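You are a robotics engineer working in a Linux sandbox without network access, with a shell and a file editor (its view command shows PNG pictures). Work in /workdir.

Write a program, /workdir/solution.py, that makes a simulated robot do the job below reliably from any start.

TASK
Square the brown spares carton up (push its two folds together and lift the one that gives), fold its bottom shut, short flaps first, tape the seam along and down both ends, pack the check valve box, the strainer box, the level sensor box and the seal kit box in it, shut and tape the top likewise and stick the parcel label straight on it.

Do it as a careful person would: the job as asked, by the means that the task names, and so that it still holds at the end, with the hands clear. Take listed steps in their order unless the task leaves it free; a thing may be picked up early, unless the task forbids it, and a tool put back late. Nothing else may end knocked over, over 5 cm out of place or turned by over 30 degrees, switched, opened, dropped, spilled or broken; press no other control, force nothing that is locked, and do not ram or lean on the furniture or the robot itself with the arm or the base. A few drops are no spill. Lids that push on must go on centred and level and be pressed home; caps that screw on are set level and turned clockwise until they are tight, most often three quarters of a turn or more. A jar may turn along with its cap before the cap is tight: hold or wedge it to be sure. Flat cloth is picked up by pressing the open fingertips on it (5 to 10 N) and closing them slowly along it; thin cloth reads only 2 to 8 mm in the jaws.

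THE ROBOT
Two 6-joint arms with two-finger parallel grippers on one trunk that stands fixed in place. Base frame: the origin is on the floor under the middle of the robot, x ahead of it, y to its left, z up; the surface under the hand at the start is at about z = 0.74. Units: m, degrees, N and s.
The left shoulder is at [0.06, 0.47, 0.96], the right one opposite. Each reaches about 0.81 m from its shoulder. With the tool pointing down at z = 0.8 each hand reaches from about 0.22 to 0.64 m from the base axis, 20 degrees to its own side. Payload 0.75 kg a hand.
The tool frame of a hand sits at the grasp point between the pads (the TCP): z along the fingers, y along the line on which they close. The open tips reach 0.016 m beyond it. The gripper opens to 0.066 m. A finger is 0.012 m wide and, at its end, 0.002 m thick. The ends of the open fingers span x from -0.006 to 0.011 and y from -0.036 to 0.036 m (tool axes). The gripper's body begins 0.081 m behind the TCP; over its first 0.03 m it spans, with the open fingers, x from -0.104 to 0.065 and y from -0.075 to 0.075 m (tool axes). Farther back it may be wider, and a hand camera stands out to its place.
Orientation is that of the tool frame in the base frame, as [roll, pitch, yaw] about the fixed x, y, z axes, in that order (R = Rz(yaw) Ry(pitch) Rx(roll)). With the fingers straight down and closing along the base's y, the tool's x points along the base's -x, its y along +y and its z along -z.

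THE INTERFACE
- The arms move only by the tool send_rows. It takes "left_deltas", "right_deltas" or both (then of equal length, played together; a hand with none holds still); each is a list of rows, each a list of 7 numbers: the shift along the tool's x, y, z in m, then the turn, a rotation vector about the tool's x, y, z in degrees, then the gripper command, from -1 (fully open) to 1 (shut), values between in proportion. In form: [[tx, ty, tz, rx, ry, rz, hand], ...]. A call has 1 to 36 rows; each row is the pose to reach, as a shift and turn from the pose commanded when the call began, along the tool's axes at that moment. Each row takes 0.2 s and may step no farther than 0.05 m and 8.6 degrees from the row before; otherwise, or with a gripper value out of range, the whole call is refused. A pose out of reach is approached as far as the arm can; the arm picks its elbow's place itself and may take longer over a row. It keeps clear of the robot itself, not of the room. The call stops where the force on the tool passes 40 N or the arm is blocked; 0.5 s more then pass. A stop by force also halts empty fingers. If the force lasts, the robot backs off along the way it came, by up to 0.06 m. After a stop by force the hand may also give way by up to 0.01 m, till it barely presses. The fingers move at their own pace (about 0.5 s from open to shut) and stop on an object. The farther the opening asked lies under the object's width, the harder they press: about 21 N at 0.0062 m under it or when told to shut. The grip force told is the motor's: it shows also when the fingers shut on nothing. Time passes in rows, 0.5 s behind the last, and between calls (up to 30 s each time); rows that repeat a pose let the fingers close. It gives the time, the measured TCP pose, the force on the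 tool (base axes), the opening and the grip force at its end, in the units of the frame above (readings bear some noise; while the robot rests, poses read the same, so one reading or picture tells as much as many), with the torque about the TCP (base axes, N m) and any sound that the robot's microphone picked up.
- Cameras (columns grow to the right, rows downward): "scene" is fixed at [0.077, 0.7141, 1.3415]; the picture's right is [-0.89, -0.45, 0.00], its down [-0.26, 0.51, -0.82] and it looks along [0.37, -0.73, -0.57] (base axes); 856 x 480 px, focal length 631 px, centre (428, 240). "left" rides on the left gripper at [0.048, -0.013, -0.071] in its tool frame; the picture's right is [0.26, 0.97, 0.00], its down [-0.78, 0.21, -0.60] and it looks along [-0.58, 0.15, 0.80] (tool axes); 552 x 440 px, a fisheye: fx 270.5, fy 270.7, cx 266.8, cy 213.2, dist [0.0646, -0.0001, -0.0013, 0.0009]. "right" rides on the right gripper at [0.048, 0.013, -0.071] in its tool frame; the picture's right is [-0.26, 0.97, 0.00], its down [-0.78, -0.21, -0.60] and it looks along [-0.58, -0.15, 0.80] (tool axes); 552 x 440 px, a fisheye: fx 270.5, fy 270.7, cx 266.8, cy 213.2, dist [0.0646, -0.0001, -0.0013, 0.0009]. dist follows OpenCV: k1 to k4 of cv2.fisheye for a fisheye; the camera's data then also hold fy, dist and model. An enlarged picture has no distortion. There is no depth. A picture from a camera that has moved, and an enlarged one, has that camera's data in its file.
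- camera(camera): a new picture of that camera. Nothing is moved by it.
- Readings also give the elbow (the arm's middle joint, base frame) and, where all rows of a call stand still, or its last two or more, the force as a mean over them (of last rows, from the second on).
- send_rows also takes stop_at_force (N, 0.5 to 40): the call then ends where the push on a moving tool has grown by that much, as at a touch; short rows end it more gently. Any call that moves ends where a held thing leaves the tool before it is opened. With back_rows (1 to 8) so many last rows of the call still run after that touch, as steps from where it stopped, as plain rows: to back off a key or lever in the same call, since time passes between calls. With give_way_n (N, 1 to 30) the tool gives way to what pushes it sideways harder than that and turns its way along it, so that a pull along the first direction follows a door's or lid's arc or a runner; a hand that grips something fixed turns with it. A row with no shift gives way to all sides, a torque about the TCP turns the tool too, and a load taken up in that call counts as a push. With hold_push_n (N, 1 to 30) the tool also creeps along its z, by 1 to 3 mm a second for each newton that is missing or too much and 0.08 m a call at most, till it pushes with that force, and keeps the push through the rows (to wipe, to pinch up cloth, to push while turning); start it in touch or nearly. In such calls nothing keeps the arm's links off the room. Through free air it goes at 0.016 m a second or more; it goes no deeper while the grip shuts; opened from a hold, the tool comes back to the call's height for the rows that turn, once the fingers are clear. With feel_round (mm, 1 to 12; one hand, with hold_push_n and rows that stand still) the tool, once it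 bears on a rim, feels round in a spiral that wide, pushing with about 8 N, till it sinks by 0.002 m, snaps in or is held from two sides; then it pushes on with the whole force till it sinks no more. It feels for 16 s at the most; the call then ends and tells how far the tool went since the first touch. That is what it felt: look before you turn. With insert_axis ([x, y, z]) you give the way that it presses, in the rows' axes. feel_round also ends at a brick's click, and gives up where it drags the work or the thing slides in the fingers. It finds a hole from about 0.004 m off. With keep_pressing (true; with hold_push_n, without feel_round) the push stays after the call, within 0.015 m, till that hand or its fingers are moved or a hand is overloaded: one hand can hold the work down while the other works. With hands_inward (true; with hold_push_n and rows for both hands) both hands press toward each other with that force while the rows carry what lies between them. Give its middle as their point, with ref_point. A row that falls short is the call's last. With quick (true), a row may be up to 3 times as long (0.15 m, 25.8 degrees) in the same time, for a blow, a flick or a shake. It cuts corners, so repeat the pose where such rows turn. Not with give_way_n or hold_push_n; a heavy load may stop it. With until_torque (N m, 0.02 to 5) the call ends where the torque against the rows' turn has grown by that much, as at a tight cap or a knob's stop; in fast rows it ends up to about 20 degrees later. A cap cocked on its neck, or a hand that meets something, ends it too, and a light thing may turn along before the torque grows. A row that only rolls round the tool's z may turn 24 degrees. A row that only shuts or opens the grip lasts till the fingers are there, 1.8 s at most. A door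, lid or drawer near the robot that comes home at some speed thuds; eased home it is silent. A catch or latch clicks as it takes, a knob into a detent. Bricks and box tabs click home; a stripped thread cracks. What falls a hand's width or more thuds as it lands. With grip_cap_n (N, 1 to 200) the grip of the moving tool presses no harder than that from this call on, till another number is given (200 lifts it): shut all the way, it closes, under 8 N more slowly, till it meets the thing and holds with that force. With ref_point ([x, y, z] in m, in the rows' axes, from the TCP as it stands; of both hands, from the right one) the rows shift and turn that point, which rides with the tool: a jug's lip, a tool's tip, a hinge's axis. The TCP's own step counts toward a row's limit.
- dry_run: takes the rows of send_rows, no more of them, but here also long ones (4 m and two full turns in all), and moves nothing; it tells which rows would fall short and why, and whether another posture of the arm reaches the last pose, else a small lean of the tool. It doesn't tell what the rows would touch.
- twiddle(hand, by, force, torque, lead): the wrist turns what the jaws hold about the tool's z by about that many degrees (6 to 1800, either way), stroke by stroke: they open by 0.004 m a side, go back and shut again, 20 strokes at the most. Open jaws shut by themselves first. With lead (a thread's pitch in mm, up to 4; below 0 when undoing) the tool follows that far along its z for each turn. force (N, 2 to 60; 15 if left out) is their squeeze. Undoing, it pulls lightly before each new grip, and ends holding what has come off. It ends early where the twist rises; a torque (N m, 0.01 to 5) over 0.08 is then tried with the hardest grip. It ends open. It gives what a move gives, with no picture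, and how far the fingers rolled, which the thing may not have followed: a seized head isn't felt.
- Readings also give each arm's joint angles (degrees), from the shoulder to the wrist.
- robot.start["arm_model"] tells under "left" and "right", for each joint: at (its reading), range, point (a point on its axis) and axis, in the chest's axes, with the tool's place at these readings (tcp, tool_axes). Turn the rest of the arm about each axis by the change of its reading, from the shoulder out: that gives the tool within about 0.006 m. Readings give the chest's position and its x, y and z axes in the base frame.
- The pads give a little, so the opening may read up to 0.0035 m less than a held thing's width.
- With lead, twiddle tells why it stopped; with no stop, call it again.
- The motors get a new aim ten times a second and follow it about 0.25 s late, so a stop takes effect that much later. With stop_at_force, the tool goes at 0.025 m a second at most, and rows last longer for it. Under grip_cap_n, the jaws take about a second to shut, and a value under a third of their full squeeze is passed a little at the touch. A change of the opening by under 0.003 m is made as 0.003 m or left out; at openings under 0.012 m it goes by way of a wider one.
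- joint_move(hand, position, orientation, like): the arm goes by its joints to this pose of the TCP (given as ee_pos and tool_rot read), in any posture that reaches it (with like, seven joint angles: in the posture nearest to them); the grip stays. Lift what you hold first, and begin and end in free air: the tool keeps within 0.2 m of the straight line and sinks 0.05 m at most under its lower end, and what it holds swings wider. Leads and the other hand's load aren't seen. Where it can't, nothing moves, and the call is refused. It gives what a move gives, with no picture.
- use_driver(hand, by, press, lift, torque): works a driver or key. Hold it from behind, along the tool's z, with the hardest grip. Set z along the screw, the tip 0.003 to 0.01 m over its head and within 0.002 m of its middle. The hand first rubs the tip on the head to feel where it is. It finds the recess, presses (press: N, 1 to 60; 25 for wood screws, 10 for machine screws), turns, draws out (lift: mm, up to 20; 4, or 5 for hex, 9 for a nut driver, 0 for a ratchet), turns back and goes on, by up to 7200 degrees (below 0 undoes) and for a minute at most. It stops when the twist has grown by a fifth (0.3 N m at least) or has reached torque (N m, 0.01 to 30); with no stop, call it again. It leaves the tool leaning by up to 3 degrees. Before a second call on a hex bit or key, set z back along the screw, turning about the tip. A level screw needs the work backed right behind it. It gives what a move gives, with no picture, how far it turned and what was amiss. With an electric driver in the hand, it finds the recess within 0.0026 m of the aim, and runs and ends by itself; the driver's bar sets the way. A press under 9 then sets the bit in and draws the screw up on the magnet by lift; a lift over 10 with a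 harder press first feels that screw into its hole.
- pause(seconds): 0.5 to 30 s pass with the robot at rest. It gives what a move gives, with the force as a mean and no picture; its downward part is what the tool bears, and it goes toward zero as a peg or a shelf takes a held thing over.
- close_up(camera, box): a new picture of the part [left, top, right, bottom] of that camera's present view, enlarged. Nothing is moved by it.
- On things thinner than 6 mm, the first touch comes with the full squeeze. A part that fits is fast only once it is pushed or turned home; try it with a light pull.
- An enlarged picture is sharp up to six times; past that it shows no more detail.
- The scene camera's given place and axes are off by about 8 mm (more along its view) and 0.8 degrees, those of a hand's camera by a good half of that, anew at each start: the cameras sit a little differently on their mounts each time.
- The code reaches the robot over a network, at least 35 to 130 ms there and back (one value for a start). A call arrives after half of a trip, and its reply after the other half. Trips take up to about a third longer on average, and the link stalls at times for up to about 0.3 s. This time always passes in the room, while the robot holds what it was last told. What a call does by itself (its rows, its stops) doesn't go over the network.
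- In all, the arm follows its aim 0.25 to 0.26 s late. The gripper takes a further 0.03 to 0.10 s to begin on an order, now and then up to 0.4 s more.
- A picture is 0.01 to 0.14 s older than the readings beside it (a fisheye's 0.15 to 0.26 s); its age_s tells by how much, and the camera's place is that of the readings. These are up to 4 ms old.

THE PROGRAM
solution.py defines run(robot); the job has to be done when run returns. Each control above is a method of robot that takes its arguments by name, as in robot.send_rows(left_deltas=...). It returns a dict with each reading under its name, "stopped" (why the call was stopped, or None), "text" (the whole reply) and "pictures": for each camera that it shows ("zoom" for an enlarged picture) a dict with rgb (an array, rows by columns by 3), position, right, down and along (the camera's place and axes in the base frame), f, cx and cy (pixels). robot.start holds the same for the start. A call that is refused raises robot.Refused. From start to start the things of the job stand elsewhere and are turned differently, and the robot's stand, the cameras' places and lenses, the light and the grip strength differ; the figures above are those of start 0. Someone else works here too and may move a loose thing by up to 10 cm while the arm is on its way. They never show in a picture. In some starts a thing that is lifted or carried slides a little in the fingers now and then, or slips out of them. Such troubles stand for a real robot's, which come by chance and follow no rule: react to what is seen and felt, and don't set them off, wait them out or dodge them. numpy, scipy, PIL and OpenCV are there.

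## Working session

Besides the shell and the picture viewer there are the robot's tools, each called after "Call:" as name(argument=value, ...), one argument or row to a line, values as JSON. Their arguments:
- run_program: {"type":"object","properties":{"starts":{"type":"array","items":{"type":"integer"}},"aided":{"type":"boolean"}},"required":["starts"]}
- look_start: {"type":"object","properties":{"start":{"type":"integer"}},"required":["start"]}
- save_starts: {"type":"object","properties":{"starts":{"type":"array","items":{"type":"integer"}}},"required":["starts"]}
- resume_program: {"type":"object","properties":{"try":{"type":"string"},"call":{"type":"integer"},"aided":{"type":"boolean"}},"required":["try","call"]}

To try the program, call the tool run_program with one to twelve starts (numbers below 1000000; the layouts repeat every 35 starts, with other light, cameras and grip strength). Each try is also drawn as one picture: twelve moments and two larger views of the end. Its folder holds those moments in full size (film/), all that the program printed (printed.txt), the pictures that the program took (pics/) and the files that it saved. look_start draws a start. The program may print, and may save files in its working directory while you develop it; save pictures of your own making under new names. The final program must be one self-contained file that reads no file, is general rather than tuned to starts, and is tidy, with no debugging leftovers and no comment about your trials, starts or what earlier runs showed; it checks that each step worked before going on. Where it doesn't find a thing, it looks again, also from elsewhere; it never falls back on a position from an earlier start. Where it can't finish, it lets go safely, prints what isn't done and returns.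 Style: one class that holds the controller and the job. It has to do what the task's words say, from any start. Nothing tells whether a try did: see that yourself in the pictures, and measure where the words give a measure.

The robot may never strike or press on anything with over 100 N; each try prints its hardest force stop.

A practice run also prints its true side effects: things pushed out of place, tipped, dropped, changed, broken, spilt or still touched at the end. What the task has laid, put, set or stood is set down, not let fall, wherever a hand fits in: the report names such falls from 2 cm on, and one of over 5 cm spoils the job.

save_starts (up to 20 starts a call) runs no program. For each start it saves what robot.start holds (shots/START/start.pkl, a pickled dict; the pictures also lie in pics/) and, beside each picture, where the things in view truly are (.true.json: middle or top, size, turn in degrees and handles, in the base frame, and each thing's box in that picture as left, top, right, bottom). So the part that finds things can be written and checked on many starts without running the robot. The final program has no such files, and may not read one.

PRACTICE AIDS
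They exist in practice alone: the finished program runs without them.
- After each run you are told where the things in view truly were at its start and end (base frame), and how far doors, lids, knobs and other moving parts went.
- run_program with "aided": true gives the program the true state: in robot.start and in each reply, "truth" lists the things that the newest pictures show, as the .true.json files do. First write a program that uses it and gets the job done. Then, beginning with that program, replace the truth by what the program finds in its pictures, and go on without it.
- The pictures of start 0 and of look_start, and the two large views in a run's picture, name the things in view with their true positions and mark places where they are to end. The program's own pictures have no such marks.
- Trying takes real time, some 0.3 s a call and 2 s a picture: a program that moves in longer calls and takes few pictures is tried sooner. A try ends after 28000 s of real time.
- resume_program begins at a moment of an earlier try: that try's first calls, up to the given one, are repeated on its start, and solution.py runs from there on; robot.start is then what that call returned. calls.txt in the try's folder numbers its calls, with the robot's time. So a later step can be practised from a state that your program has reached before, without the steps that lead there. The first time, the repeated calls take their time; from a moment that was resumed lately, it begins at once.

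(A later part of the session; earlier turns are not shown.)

```bash
cd /workdir; wc -l src/*
```

```text
   320 src/00_geom.py
   353 src/10_vision.py
   337 src/20_motion.py
    66 src/30_look.py
   151 src/35_find.py
    76 src/45_plan.py
   240 src/50_carton.py
   159 src/55_boxes.py
   220 src/60_tape.py
    69 src/65_label.py
   138 src/70_job.py
     4 src/99_run.py
  2133 total
```

```bash
cd /workdir; cat src/50_carton.py
```

```text
    # ---- squaring and turning the carton

    def slide_flat(self, goal):
        """Slides the flat carton to the goal under two pressing fingertips."""

        def finger(hand, z, share=0.0, tilt=30, swing=0):
            place = (0.085 if hand == "left" else -0.17, 0.03, z)
            axes = leaning(tilt, OWN_END[hand] + SIDE[hand] * swing)
            return blend(self.carton, goal, share) @ tool_at(place, axes, (0, 0, TIP))

        sliding = [(0.009, share) for share in np.linspace(0, 1, 5)]
        styles = [{"tilt": tilt, "swing": swing} for tilt in (25, 40, 52) for swing in (0, 35, -30)]
        finger = self.line_up("carton", finger, [(0.1,), *sliding, (0.07, 1)], dict.fromkeys(SIDE, 0), styles)
        self.both(finger, [(0.025,)])
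        self.settle(*SIDE)
        self.both(finger, sliding[:1], step=0.003, pushes=dict.fromkeys(SIDE, -UP * 4))
        self.both(finger, sliding[1:], step=0.007, twist=2)
        self.both(finger, [(0.02, 1), (0.07, 1)], step=0.01, pushes=dict.fromkeys(SIDE, np.zeros(3)))
        self.note("carton", goal)

    def square_up(self):
        """Pushes the folds together, lifts the right one and bends the tube past square so that it stays open."""
        table = dict.fromkeys(SIDE, 0.0)

        def left(x, z):
            return self.carton @ chisel("left", x, table["left"] + z)

        def arc(angle, reach, tilt=41, rise=0.0):
            x, z = -LONG / 2 - reach * cos(angle), 0.0035 + reach * sin(angle)
            return self.carton @ chisel("right", x, table["right"] + z + rise, tilt)

        def over(angles):
            return [arc(angle, WIDE, 3, -0.011 * min(1, (150 - angle) / 40)) for angle in angles]

        def tips():
            return [carry(inv(self.carton) @ self.where(hand), CHISEL[hand]) for hand in SIDE]

        def span():
            return np.linalg.norm(np.subtract(*tips()))

        def approach():
            self.approach("left", [left(0.135, 0.12), left(0.107, 0), left(0.27, 0.15)], gap=0)
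            self.approach("right", [arc(first, 0.175, rise=0.11), *(arc(angle, WIDE) for angle in np.linspace(first, 90, 4)),
                                    *over((90, 145))], gap=JAW)

        first = min(90, (*self.forms["carton"], 2)[1])
        self.close_in("carton", SIDE, approach)
        if first < 10 and apart(self.carton, self.flat_place) > 0.05:
            raise Trouble("the carton is not where there is room to square it")
        self.glide(left(0.13, 0.02), arc(first, 0.172, rise=0.012))
        self.settle(*SIDE)
        if first < 10:
            self.glide(left(0.13, -0.004), arc(0, 0.172, rise=-0.0075), step=0.003, rest=2, pushes=dict.fromkeys(SIDE, -UP * 2))
            table = {hand: tip[2] for hand, tip in zip(SIDE, tips())}
            self.glide(left(0.13, 0.02), arc(first, 0.172, rise=0.012), step=0.006, pushes=dict.fromkeys(SIDE, np.zeros(3)))
        wanted = rise = (0, 0.002, -0.0015, 0.001, 0.003)[self.tries % 5]
        for _ in range(3):
            self.glide(left(0.122, 0.001), arc(first, 0.164, rise=rise), step=0.005, pushes={"left": -UP})
            self.glide(left(0.106, 0.001), arc(first, 0.14, rise=rise), step=0.004)
            miss = carry(inv(self.carton) @ arc(first, 0.147, rise=wanted), CHISEL["right"])[2] - tips()[1][2]
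            if abs(miss) < 0.001 or first > 10:
                break
            rise += 0.8 * miss
        shut = span()
        self.glide(right=[arc(angle, 0.135 + angle / 6000, rise=rise) for angle in np.arange(first, max(first, 34) + 1, 2)])
        if first < 10 and span() > shut - 0.009:
            self.glide(right=[arc(20, 0.148), arc(first, 0.148), arc(first, 0.17)], step=0.006)
            raise Trouble("the carton's folds did not give")
        self.glide(right=[arc(angle, 0.143 if angle < 61 else 0.146) for angle in np.linspace(max(first, 36), 90, 14)])
        self.glide(right=arc(90, 0.146, 3))
        self.glide(right=arc(90, 0.139, 3), step=0.003)
        self.expect_carton(self.carton, lying("bottom"), [lying("bottom", 55), lying("bottom", 25), (flat_shape,)])
        self.glide(left=[left(0.135, 0.004), left(0.16, 0.1), left(0.27, 0.15)], step=0.015, pushes={"left": np.zeros(3)})
        self.glide(right=over(range(90, 146, 5)), step=0.01, rest=2)
        self.call("pause", seconds=8)
        self.glide(right=over(range(145, 89, -5)), step=0.01)
        self.back_off("right", self.carton[:3, :3] @ vec(-0.02, 0, 0.04))

    def check_hold(self):
        if np.linalg.norm(np.subtract(*(carry(self.where(hand), (0, 0, TIP)) for hand in SIDE))) < LONG - 0.012:
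            raise Trouble("the carton slipped from between the hands")

    def lay_down(self):
        """Squeezes the end walls between both hands, and rolls the carton till its open end faces the robot."""
        self.flaps("bottom")
        goal, (across, height) = self.bench @ pose((0, -0.035, 0)), AXLE
        level, lift = WIDE / 2 + across + 0.002, np.hypot(height, WIDE / 2 + across) + 0.02

        def tip(hand, out, z, share=0.0, toward=0):
            axis = blend(self.carton @ pose((0, across, 0)), goal, share)
            return shifted(axis, UP * z) @ spindle(hand, out, 90 * share, toward)

        def squeeze(frame, force):
            return {hand: -SIDE[hand] * force * frame[:3, 0] for hand in SIDE}

        held = END - 0.002
        turning = [(held, lift, share) for share in np.linspace(0, 1, 7)]
        stations = [(0.15, height + 0.03), (0.14, height), *turning, (held, level, 1), (0.15, level, 1)]
        tip = self.line_up("carton", tip, stations, {"left": 0, "right": JAW}, [{"toward": way} for way in (0, -20, 20)])
        self.mishaps["carton"] = [lying("top")]
        self.both(tip, stations[1:2])
        self.settle(*SIDE)
        self.both(tip, [(END + 0.004, height)], step=0.005)
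        self.both(tip, [(held, height)], step=0.001, pushes=squeeze(self.carton, 6))
        self.both(tip, turning[:1], step=0.008)
        self.check_hold()
        self.both(tip, turning[1:], step=0.01, twist=5, pushes=squeeze(goal, 6))
        self.check_hold()
        self.both(tip, [(held, level, 1)], step=0.008)
        self.both(tip, [(END + 0.004, level, 1)], step=0.001, pushes=squeeze(goal, 0))
        self.expect_carton(goal, lying("top"), [self.forms["carton"]])
        self.both(tip, stations[-1:], step=0.008)

    def stand_up(self, side):
        """Pinches the upper flap of the lying carton, swings that end up and sets the carton down on the bench."""
        along, out, first = 0.025, HALF_TUBE - 0.018, 25

        def pinch(hand, roll=first, rise=None, back=0.0, tilt=35):
            _, shear, foot = self.forms["carton"]
            start = self.carton @ pose((along - WIDE * cos(shear), out, 0))
            share, height = 0, WIDE * sin(shear) + 0.016
            if rise is not None:
                share, height = min(roll / 90, 1) ** 1.5, (foot + out) * sin(roll) + WIDE * abs(cos(roll)) + rise
            spot = blend(start, self.bench @ pose((along, -WIDE / 2, 0)), share)
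            return spot @ tool_at(UP * height, rx(roll - 90) @ leaning(tilt, 0, "over"), (0, 0, back))

        if self.forms["carton"][0] is not tube_shape:
            raise Trouble("the carton does not lie on its side")
        self.park("right")
        swing = [(roll, 0.03) for roll in np.linspace(first, 90, 8)]
        stations = [(first, None, 0.09), (), *swing, (90, 0), (90, 0, 0.08)]
        pinch = self.line_up("carton", pinch, stations, {"left": JAW}, [{"tilt": tilt} for tilt in (35, 42, 25)])
        self.glide(left=pinch("left", first, None, 0.045))
        self.settle("left")
        self.glide(left=pinch("left"), step=0.008)
        self.jaws(left=0)
        self.mishaps["carton"] = [standing(side)]
        self.glide(left=[pinch("left", *station) for station in swing], step=0.01, twist=4)
        self.glide(left=pinch("left", 90, 0.003), step=0.004, rest=2)
        self.jaws(left=0.03)
        away = pinch("left", 90, 0, 0.08)
        self.expect_carton(self.bench, standing(side), [self.forms["carton"]])
        self.glide(left=away, step=0.012)

    # ---- flaps

    def splay_long_flaps(self):
        """Bends both long top flaps outward, to make room for a hand."""
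        hinge = SHUT["top"] - 0.0025

        def finger(hand, angle, off=0.004, out=0.056):
            s = SIDE[hand]
            place = (0, s * (0.073 + out * sin(angle) - off * cos(angle)), hinge + out * cos(angle) + off * sin(angle))
            return self.carton @ tool_at(place, leaning(36, OWN_END[hand], "under"), (0, 0, TIP))

        bend = [(angle,) for angle in range(0, 76, 5)]
        finger = self.line_up("carton", finger, [(0, 0.02, 0.13), *bend[::3]], dict.fromkeys(SIDE, 0))
        self.both(finger, [(0, 0.02)], step=0.012)
        self.settle(*SIDE)
        self.both(finger, bend[:4], step=0.005, pushes=dict.fromkeys(SIDE, -UP * 3))
        self.both(finger, bend[4:], step=0.008)
        self.call("pause", seconds=10)
        self.both(finger, [*bend[:3:-2], (15, 0.015, 0.07), (5, 0.02, 0.13)], pushes=dict.fromkeys(SIDE, np.zeros(3)))
        self.expect_carton(self.carton, standing("top", -42, -42), [standing("top", *pair) for pair in ((-10, -55), (-55, -10))])

    def fold_short_flaps(self, side):
        """Bends both short flaps far in, so that they stay about level when let go."""
        hinge = SHUT[side] - 0.006

        def straddle(hand, angle, off=0.002):
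            axes = leaning(np.interp(angle, (0, 60, 100, 150), (50, 45, 33, 20)), OWN_END[hand])
            out = np.interp(angle, (20, 60), (0.06, 0.045))
            x, z = LONG / 2 - out * sin(angle) + off * cos(angle), hinge + out * cos(angle) + off * sin(angle)
            return self.carton @ tool_at((SIDE[hand] * x, 0, z), axes, (0, 0.034 * np.sign(axes[2, 1]), TIP))

        bend = [(angle,) for angle in range(2, 147, 4)]
        straddle = self.line_up("carton", straddle, [(0, 0.05), *bend[::4]], dict.fromkeys(SIDE, JAW))
        self.both(straddle, [(0, 0.015)])
        self.settle(*SIDE)
        self.both(straddle, bend[:18])
        self.both(straddle, bend[18:], pushes={hand: -2 * UP + 1.5 * s * self.carton[:3, 0] for hand, s in SIDE.items()})
        self.settle(*SIDE)
        self.call("pause", seconds=28)
        self.both(straddle, [*bend[:12:-3], (40, 0.035)], pushes=dict.fromkeys(SIDE, np.zeros(3)))
        form = self.forms["carton"]
        self.expect_carton(self.carton, (*form[:5], 86), [(*form[:5], 45), form])

    def fold_long_flaps(self, side, goal):
        """Pinches and folds both long flaps, takes the carton to the goal and leaves the left hand holding them down."""
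        shut = SHUT[side]

        def pinch(hand, share, back=0.0, way=0.0, rise=0.0, tilt=60):
            first = self.forms["carton"][3 + (hand == "right")]
            return blend(self.carton, goal, way) @ flap_grip(hand, shut + rise, first + (74 - first) * share, back, tilt)

        folding = [(share, 0, 0, -0.003) for share in np.linspace(0, 1, 16)]
        moving = [(1, 0, way, 0) for way in np.linspace(0, 1, 5)]
        styles = [{"tilt": tilt} for tilt in (60, 52, 68, 44, 76)]
        pinch = self.line_up("carton", pinch, [(0, 0.08), *folding[::3], *moving], dict.fromkeys(SIDE, 0.05), styles)
        self.settle(*SIDE)
        self.both(pinch, [(0,)], step=0.01)
        self.settle(*SIDE)
        self.jaws(0, 0)
        for first, last in ((0, 7), (7, 10), (10, 12), (12, 16)):
            self.both(pinch, folding[first:last], twist=5)
            if self.lag(*SIDE) > 0.018:
                self.both(pinch, folding[last::-1], twist=5)
                raise Trouble("the long flaps jam on the short ones")
        self.both(pinch, moving, step=0.008, twist=3)
        self.settle(*SIDE, within=0.003)
        self.note("carton", goal)
        self.blocks["carton"] = [block(goal, (-END, -0.08, 0), (END, 0.08, shut + 0.055))]
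        self.mishaps["carton"] = [standing(side, 50, 50, 88)]
        self.call("pause", seconds=10)
        eased = np.interp(42, (self.forms["carton"][3], 74), (0, 1))
        with suppress(Trouble):
            self.glide(left=[pinch("left", share, 0, 1) for share in np.linspace(0.97, eased, 6)], twist=5)
        self.jaws(left=0.025)
        self.glide(left=pinch("left", eased, 0.06, 1), step=0.015)
        self.straddle_seam(side)
        self.jaws(right=0.012)
        self.glide(right=[pinch("right", 0.95, 0.05, 1), pinch("right", 0.95, 0.09, 1, 0.04)], step=0.012)
        self.press_seam(side)

    def clamp(self, side, y, z):
        return self.carton @ tool_at((0.07, y, SHUT[side] + z), leaning(45, 0, "under"), (0.006, 0, TIP))

    def straddle_seam(self, side):
        """Sets one fingertip of the left hand on each long flap."""
        clamp = partial(self.clamp, side)
        self.approach("left", [clamp(0.012, 0.085), clamp(0, 0)], gap=JAW)
        self.glide(left=clamp(0.012, 0.055))
        self.settle("left")
        self.glide(left=[clamp(0.012, 0.038), clamp(0.005, 0.027), clamp(0, 0.017)], step=0.006, rest=2,
                   gaps={"left": [JAW, JAW, 0.055]}, pushes={"left": -UP * 6})

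    def press_seam(self, side):
        self.glide(left=self.clamp(side, 0, 0), step=0.004, rest=2, gaps={"left": [0.055, 0.046]}, pushes={"left": -UP * 17})
        self.expect_carton(self.carton, standing(side, 90, 90, 90), [standing(side, 50, 50, 88)])
```

```bash
cd /workdir; cat src/20_motion.py src/30_look.py
```

```text
# ---------------------------------------- the hands' poses at the carton

CHISEL = {"left": (0, 0, TIP), "right": (0, -JAW / 2, TIP)}


def chisel(hand, x, z, tilt=41):
    """A fingertip at a fold of the lying carton: the left jaws are shut, of the open right ones the lower is used."""
    return tool_at((x, 0, z), leaning(tilt, OWN_END[hand]) @ rz(OWN_END[hand]), CHISEL[hand])


def spindle(hand, out, angle=0.0, toward=0):
    """Fingertips on an end wall, for a roll about x: the shut left ones are a pivot, the open right ones turn."""
    axes = leaning(55, toward) if hand == "left" else rx(angle) @ leaning(90, 180, "under")
    return tool_at((SIDE[hand] * out, 0, 0), axes, (0, 0, TIP))


def flap_grip(hand, shut, angle, back=0.0, tilt=60):
    """The jaws astride the end of a long flap that is folded in by an angle: the near flap for the left hand."""
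    s = SIDE[hand]
    flap = pose((0, s * 0.073, shut - 0.0025), rx(s * angle))
    return flap @ tool_at((s * 0.088, 0, 0.052), leaning(tilt, OWN_END[hand], "over"), (0, 0, back))


def descent(grip):
    """The way of a hand down to a grip, from where its camera sees the thing."""
    return [grip @ pose((0, 0, -0.09)), shifted(grip, UP * 0.06), grip]


def sweep(hand, tools):
    """Points of the hand in all of these poses, with the left jaws shut and the right ones open."""
    return np.vstack([carry(tool, hand_points(JAW * (hand == "right"))) for tool in tools])


# --------------------------------------------------------------- the robot

class CartonPacker:
    """The controller of both arms, and the job."""

    def __init__(self, robot):
        self.robot = robot
        self.reading = robot.start
        self.heard = []
        self.errors = {hand: ERRORS.copy() for hand in SIDE}
        self.mount = {hand: inv(self.read_pose(hand)) @ camera_pose(robot.start["pictures"][hand]) for hand in SIDE}
        self.table_tint = {}
        self.load = {hand: None for hand in SIDE}
        self.cargo = {hand: np.zeros((0, 3)) for hand in SIDE}
        self.gap = {hand: JAW for hand in SIDE}
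        self.push = {hand: np.zeros(3) for hand in SIDE}
        self.tip = {hand: np.zeros(3) for hand in SIDE}
        self.command = {hand: self.read_pose(hand) for hand in SIDE}
        self.goal = {hand: self.joints(hand) for hand in SIDE}
        self.drag = {hand: np.zeros(6) for hand in SIDE}
        self.trim = {hand: np.zeros(6) for hand in SIDE}
        self.adrift = {hand: True for hand in SIDE}
        self.blocks = {"table": [block(pose(), (0, -2, 0), (2, 2, TABLE))],
                       "stand": [block(pose(), (-1, -0.7, 0), (0.18, 0.7, PLATE))]}
        self.gun_home = self.gun_spot = None
        self.things, self.forms = {}, {name: model[:1] for name, model in MODELS.items()}
        self.mishaps = {name: [] for name in MODELS}
        self.holding, self.held = dict.fromkeys(SIDE), dict.fromkeys(SIDE)
        self.tries = 0

    # ---- readings

    def call(self, name, **arguments):
        reply = getattr(self.robot, name)(**arguments)
        self.reading = {**self.reading, **reply}
        self.heard += str(reply.get("heard", "")).replace(",", " ").split()
        return reply

    def read_pose(self, hand):
        axes = Rotation.from_euler("xyz", self.reading[hand + "_tool_rot"], degrees=True)
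        return pose(self.reading[hand + "_ee_pos"], axes.as_matrix())

    def read_joints(self, hand):
        return np.delete(np.array(self.reading[hand + "_joint angles"], float), 2)

    def joint_error(self, hand, q):
        return self.errors[hand][:6] + self.errors[hand][6:12] * weight_torques(hand, q, self.load[hand])

    def joints(self, hand):
        """The true joint angles, as far as the calibration knows them."""
        q = self.read_joints(hand)
        return q + self.joint_error(hand, q)

    def where(self, hand):
        return forward(hand, self.joints(hand))

    def aimed(self, hand):
        return forward(hand, self.goal[hand])

    def opening(self, hand):
        return self.reading[hand + "_opening"]

    def lag(self, *hands):
        """How far the tools are held back from their aims, at most."""
        return max(np.linalg.norm((self.where(hand) - self.aimed(hand))[:3, 3]) for hand in hands)

    def hold(self, hand, name, held, points):
        """Notes what a hand holds: held is the tool's pose in the thing's frame, and points are its outline."""
        self.holding[hand], self.held[hand], self.cargo[hand] = name, held, carry(inv(held), points)
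        self.blocks.pop(name, None)

    def unload(self, hand):
        self.holding[hand], self.load[hand], self.tip[hand], self.cargo[hand] = None, None, np.zeros(3), np.zeros((0, 3))

    # ---- motion

    def command_for(self, hand, q, drag, push=(0, 0, 0)):
        """The pose to ask for, so that the joints come to rest at q despite sag, friction and a push."""
        torques = weight_torques(hand, q, self.load[hand])
        sag = vec(0, 0.21, 0.08, 0.6, 0.25, 0) * torques
        friction = vec(0.13, 0.5 + 0.06 * torques[1], 0.25, 0.1, 0.15, 0.15)
        asked = q - self.joint_error(hand, q) - sag + friction * drag + self.trim[hand]
        asked += GIVE * push_torques(hand, q, push, self.tip[hand])
        asked[2] = max(asked[2], 19)
        return forward(hand, asked)

    def anchor(self, hand):
        """Makes the commanded pose known again, in free air."""
        q, self.trim[hand], self.drag[hand] = self.joints(hand), np.zeros(6), np.zeros(6)
        target = self.command_for(hand, q, 0)
        angles = Rotation.from_matrix(target[:3, :3]).as_euler("xyz", degrees=True)
        try:
            reply = self.call("joint_move", hand=hand, position=target[:3, 3].tolist(), orientation=angles.tolist(),
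                              like=np.insert(q, 2, 0).tolist())
        except self.robot.Refused:
            return
        self.command[hand], self.goal[hand], self.adrift[hand] = target, q, bool(reply["stopped"])

    def follow(self, paths, gaps=None, pushes=None, rest=0):
        """Plays joint paths of one or both arms together.

        gaps are the jaws' openings: one value, or a list spread over the path.
        pushes are forces to exert; they build up along the path and then stay.
        """
        moving = max(len(path) for path in paths.values())
        steps = [{} for _ in range(moving + rest)]
        for hand, path in paths.items():
            q, drag = self.goal[hand], self.drag[hand]
            gap = np.atleast_1d((gaps or {}).get(hand, self.gap[hand]))
            push = np.asarray((pushes or {}).get(hand, self.push[hand]), float)
            for i, step in enumerate(steps):
                goal, share = path[min(i, len(path) - 1)], min((i + 1) / moving, 1)
                drag = np.clip(drag + (goal - q) / 0.4, -1, 1)
                force = self.push[hand] + (push - self.push[hand]) * share
                step[hand] = (self.command_for(hand, goal, drag, force), goal, drag, force,
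                              np.interp(share, np.linspace(0, 1, len(gap)), gap))
                q = goal
        stops = 0
        while steps:
            steps = self.bridged(steps)
            stopped = self.send(steps[:36])
            if not stopped:
                steps = steps[36:]
                continue
            stops += 1
            if stops > 1 or "force" not in stopped and "reach" not in stopped:
                raise Trouble(stopped)
            misses = [sum(np.abs(step[hand][1] - self.goal[hand]).sum() for hand in step) for step in steps[:36]]
            steps = steps[int(np.argmin(misses)) + 2 * ("reach" in stopped):]

    def bridged(self, steps):
        """The steps, with more of them wherever one would be too long for a row."""
        hands, out = list(steps[0]), []
        last = {hand: self.command[hand] for hand in hands}
        for step in steps:
            between = spread([[last[hand], step[hand][0]] for hand in hands], 0.045, 8.2)
            out += [{hand: (poses[i], *step[hand][1:]) for hand, poses in zip(hands, between)}
                    for i in range(len(between[0]))]
            last = {hand: step[hand][0] for hand in hands}
        return out

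    def send(self, steps):
        """Sends one call of rows and tells why it stopped, if it did."""
        rows = {}
        for hand in steps[0]:
            moves = [(inv(self.command[hand]) @ step[hand][0], 1 - 2 * step[hand][4] / JAW) for step in steps]
            rows[hand + "_deltas"] = [[*map(float, (*move[:3, 3], *turn_of(move), np.clip(grip, -1, 1)))]
                                      for move, grip in moves]
        reply = self.call("send_rows", **rows)
        stopped = reply["stopped"] or next((key for key in reply if "out of reach" in key), None)
        for hand, step in steps[-1].items():
            self.command[hand], self.goal[hand], self.drag[hand], self.push[hand], self.gap[hand] = step
        for hand in SIDE:
            if stopped and (hand in steps[0] or hand in stopped):
                self.goal[hand], self.adrift[hand], self.push[hand] = self.joints(hand), True, np.zeros(3)
                self.command[hand] = self.read_pose(hand) if reply["stopped"] else self.command_for(
                    hand, self.goal[hand], self.drag[hand])
        return stopped

    def glide(self, left=None, right=None, step=0.02, twist=6.0, rest=1, **options):
        """Moves the tools along straight lines through the given poses."""
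        ways = {hand: way if isinstance(way, list) else [way]
                for hand, way in (("left", left), ("right", right)) if way is not None}
        legs = max(len(way) for way in ways.values())
        ways = {hand: [self.aimed(hand)] + (way + [way[-1]] * legs)[:legs] for hand, way in ways.items()}
        paths = {}
        for hand, poses in zip(ways, spread(list(ways.values()), step, twist)):
            paths[hand] = trace(hand, self.goal[hand], poses)
            if paths[hand] is None:
                raise Trouble(f"the {hand} hand cannot reach {poses[-1][:3, 3].round(3)}")
        self.follow(paths, rest=rest, **options)

    def settle(self, *hands, within=0.002, rounds=3):
        """Trims the command till the tools stand where they are aimed."""
        for _ in range(rounds):
            off = [hand for hand in hands if self.lag(hand) > within]
            if not off:
                break
            for hand in off:
                self.trim[hand] = np.clip(self.trim[hand] + 0.8 * (self.goal[hand] - self.joints(hand)), -1.5, 1.5)
            self.follow({hand: [self.goal[hand]] for hand in off}, rest=1)

    def jaws(self, left=None, right=None):
        gaps = {hand: gap for hand, gap in (("left", left), ("right", right)) if gap is not None}
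        self.follow({hand: [self.goal[hand]] for hand in gaps}, gaps, rest=3)

    # ---- free travel

    def obstacles(self, without=()):
        return [one for name, some in self.blocks.items() if name not in without for one in some]

    def body(self, hand, q, gap=JAW):
        """Points of the hand, of what it holds and of the forearm, and the thickness round each."""
        tool, _, places = links(hand, q)
        points = np.vstack([carry(tool, np.vstack([hand_points(gap), self.cargo[hand]])),
                            np.linspace(places[2], places[3], 7)])
        return points, 0.04 * (np.arange(len(points)) >= len(points) - 7)

    def room(self, hand, q, without=(), gap=JAW):
        """The free space between an arm and each obstacle, the other arm last."""
        points, thick = self.body(hand, q, gap)
        space = (distances(self.obstacles(without), points) - thick).min(1)
        others, thicker = self.body(OTHER[hand], self.goal[OTHER[hand]])
        return np.append(space, (cdist(points, others) - thick[:, None] - thicker).min() - 0.02)

    def route(self, hand, goal):
        """Joint waypoints to the goal that keep clear of all obstacles."""
        start, lever = self.goal[hand], vec(10, 10, 8, 4, 4, 3) / 1000
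        need = np.minimum(0.03, np.minimum(self.room(hand, start), self.room(hand, goal)) - 0.003)
        known = {}

        def free(a, b):
            key = (*a, *b)
            if key not in known:
                shares = np.linspace(0, 1, 3 + int(np.abs(b - a) @ lever / 0.04))[1:]
                shares = shares[np.argsort(np.abs(shares - 0.5))]
                known[key] = all((self.room(hand, a + (b - a) * share) >= need).all() for share in shares)
            return known[key]

        def exits(q):
            tool = forward(hand, q)
            moves = [UP * 0.06, UP * 0.13, UP * 0.22, -tool[:3, 2] * 0.06, UP * 0.07 - tool[:3, 2] * 0.1]
            found = [inverse(hand, shifted(tool, move), q) for move in moves]
            found += [q - vec(0, more, 0, 0, 0, 0) for more in (15, 30, 50)]
            return [q] + [p for p in found if p is not None and abs(p[3] - q[3]) < 60 and p[1] > -70]

        ways = [[start, a, b, goal] for a in exits(start) for b in exits(goal)]
        ways.sort(key=lambda way: (np.abs(np.diff(way, axis=0)) @ lever).sum())
        chance = np.random.default_rng(0)
        for way in [ways[i] for i in chance.integers(len(ways), size=400)]:
            middle = (way[1] + way[2]) / 2 + chance.normal(size=6) * (20, 15, 20, 15, 25, 15) - (0, 20, 0, 0, 0, 0)
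            ways.append(way[:2] + [np.clip(middle, LOW + (10, 35, 45, 10, 10, 10), HIGH - 20)] + way[2:])
        for way in ways:
            legs = [(a, b) for a, b in zip(way, way[1:]) if a is not b]
            if all(free(a, b) for a, b in legs):
                return [b for _, b in legs]
        raise Trouble(f"the {hand} arm finds no free way")

    def travel(self, hand, goal, gap=None):
        """Moves an arm through free air to joint angles."""
        if self.adrift[hand]:
            self.anchor(hand)
        self.trim[hand], path = np.zeros(6), [self.goal[hand]]
        for end in self.route(hand, goal):
            probes = [forward(hand, q) for q in np.linspace(path[-1], end, 13)]
            moves = [inv(a) @ b for a, b in zip(probes, probes[1:])]
            count = 12 * max(max(np.linalg.norm(m[:3, 3]) / 0.035, np.linalg.norm(turn_of(m)) / 7) for m in moves)
            count = int(np.ceil(max(count, np.abs(end - path[-1]).max() / 10, 1)))
            path += list(np.linspace(path[-1], end, count + 1)[1:])
        self.follow({hand: path[1:]}, None if gap is None else {hand: gap}, {hand: np.zeros(3)}, rest=1)

    def effort(self, hand, path, without, gap=JAW):
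        """How awkward a joint path is: near limits, or near things that are not being worked on."""
        blocks, bodies = self.obstacles(without), [self.body(hand, q, gap) for q in path[::-max(3, len(path) // 12)]]
        return strain(path) + max(np.maximum(0.012 + thick - distances(blocks, points), 0).sum()
                                  for points, thick in bodies) / 0.01

    def easiest(self, hand, ways, costs=None, without=("carton",), gap=JAW):
        """The cost and number of the easiest way, and the joint angles to begin it with."""
        costs = costs or [0] * len(ways)
        options = [(self.effort(hand, path, without, gap) + np.abs(path[0] - self.goal[hand]).sum() / 400 + costs[i],
                    i, path[0]) for i, way in enumerate(ways) for path in postures(hand, way)]
        return min(options, key=lambda option: option[0], default=(np.inf, None, None))

    def approach(self, hand, *ways, gap=None, **options):
        """Goes to the start of the easiest way, in a posture that can follow it. Tells which way that is."""
        _, which, first = self.easiest(hand, ways, gap=self.gap[hand] if gap is None else gap, **options)
        if first is None:
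            raise Trouble(f"the {hand} hand cannot work at {ways[0][-1][:3, 3].round(3)}")
        self.travel(hand, first, gap)
        return which

    def line_up(self, name, tool, stations, gaps, styles=({},)):
        """Brings hands to the first station of a move on a thing, each in the style and roll that suit it best.

        tool(hand, *station, **style) gives a pose; the result is that function with the choices made.
        """
        options, chosen = [(style, roll) for style in styles for roll in ROLLS], {}

        def approach():
            for hand, gap in gaps.items():
                ways = [[tool(hand, *station, **style) @ roll for station in stations] for style, roll in options]
                costs = [styles.index(style) / 6 for style, _ in options]
                chosen[hand] = options[self.approach(hand, *ways, gap=gap, costs=costs, without=(name,))]

        self.close_in(name, gaps, approach)
        return lambda hand, *station: tool(hand, *station, **chosen[hand][0]) @ chosen[hand][1]

    def both(self, tool, stations, **options):
        self.glide(*[[tool(hand, *station) for station in stations] for hand in SIDE], **options)

    def back_off(self, hand, by):
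        self.glide(**{hand: shifted(self.aimed(hand), by)}, step=0.012, pushes={hand: np.zeros(3)})

    def withdraw(self, hand):
        """Takes a hand back along its fingers, and then up till it is clear of everything."""
        self.back_off(hand, UP * 0.015 - self.aimed(hand)[:3, 2] * (0 if self.holding[hand] else 0.04))
        for _ in range(6):
            if self.room(hand, self.goal[hand], ("stand",))[:-1].min() < 0.015:
                self.back_off(hand, UP * 0.035 + unit(SHOULDER[hand] - self.aimed(hand)[:3, 3]) * 0.008)

    def park(self, hand):
        self.travel(hand, vec(-5, -25, 95, 0, 90, 0))

    # ---- looking

    def look(self, hand):
        """A picture of a hand's camera, with what is needed to relate it to the room."""
        picture = self.call("camera", camera=hand)["pictures"][hand]
        tints, q = tints_of(picture["rgb"]), self.read_joints(hand)
        if hand not in self.table_tint:
            green = (tints[..., 0] < 0.05) & (tints[..., 1] - tints[..., 0] > 0.25)
            self.table_tint[hand] = np.median(tints[green], axis=0)
        return self.posed({
            "hand": hand, "q": q, "torques": weight_torques(hand, q, self.load[hand]), "opening": self.opening(hand),
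            "other": self.body(OTHER[hand], self.joints(OTHER[hand]))[0], "tints": tints - self.table_tint[hand],
            "focal": vec(picture["f"], picture["fy"]), "centre": vec(picture["cx"], picture["cy"]),
            "bend": [*picture["dist"][::-1], 1]})

    def camera_at(self, view, errors):
        """The camera's pose in the tool frame and in the room."""
        mount = self.mount[view["hand"]] @ nudge(errors[12:])
        return {**view, "mount": mount,
                "pose": forward(view["hand"], view["q"] + errors[:6] + errors[6:12] * view["torques"]) @ mount}

    def posed(self, view):
        """The view as the calibration now places it, with the robot's own fingers and other arm blanked out."""
        view = self.camera_at(view, self.errors[view["hand"]])
        own, hidden = {**view, "pose": view["mount"]}, np.zeros(view["tints"].shape[:2], np.uint8)
        base = hand_points(0).reshape(2, -1, 3)[1, 2:10] + (0, view["opening"] / 2, 0)
        ahead = carry(inv(view["pose"]), view["other"])[:, 2] > 0.02
        shapes = [project(view, view["other"][ahead])] if ahead.any() else []
        for side in (-1, 1):
            shapes += [project(own, np.vstack([finger_outline(view["opening"], side), base[4:] * (1, side, 1)])),
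                       project(own, base * (1, side, 1))]
        for shape in shapes:
            cv2.fillConvexPoly(hidden, cv2.convexHull(shape.astype(np.int32)), 1)
        rows, columns = np.indices(hidden.shape)
        hidden = cv2.dilate(hidden, np.ones((7, 7))) | (np.hypot(columns - view["centre"][0], rows - view["centre"][1]) > 305)
        view["shown"] = np.where(hidden[..., None], np.float32(np.nan), view["tints"])
        return view

    def calibrate(self, views, flat=None):
        """Finds the arms' errors from the fingers in the pictures, and from the flat carton (x, y, yaw) if given."""
        change = np.zeros(2 * len(ERRORS) + 3)
        change[:-3] = np.concatenate([(self.errors[hand] - ERRORS) / LEEWAY for hand in SIDE])

        def unpack(change):
            errors = dict(zip(SIDE, ERRORS + change[:-3].reshape(2, -1) * LEEWAY))
            return errors, flat and on_table(*flat + change[-3:] * (0.05, 0.05, 10))

        for reach in (40, 20, 10, 4, 3) if flat else (25, 10, 4):
            frame = unpack(change)[1]
            fingers = [match_fingers(view, min(reach, 4) if flat else reach) for view in views]
            matches = [flat and match_edges(placed(frame, flat_shape()), view, reach) for view in views]

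            def misses(change):
                errors, frame = unpack(change)
                parts, found = flat and placed(frame, flat_shape()), []
                for view, (points, pixels, across), match in zip(views, fingers, matches):
                    view = self.camera_at(view, errors[view["hand"]])
                    found.append(((project({**view, "pose": view["mount"]}, points) - pixels) * across).sum(1) / 2)
                    found += [edge_misses(parts, view, match)] if flat else []
                return np.concatenate(found)

            change = solve(misses, change, max(1, reach / 5))[0]
            self.errors, frame = unpack(change)
            views[:] = [self.posed(view) for view in views]
        return frame
```

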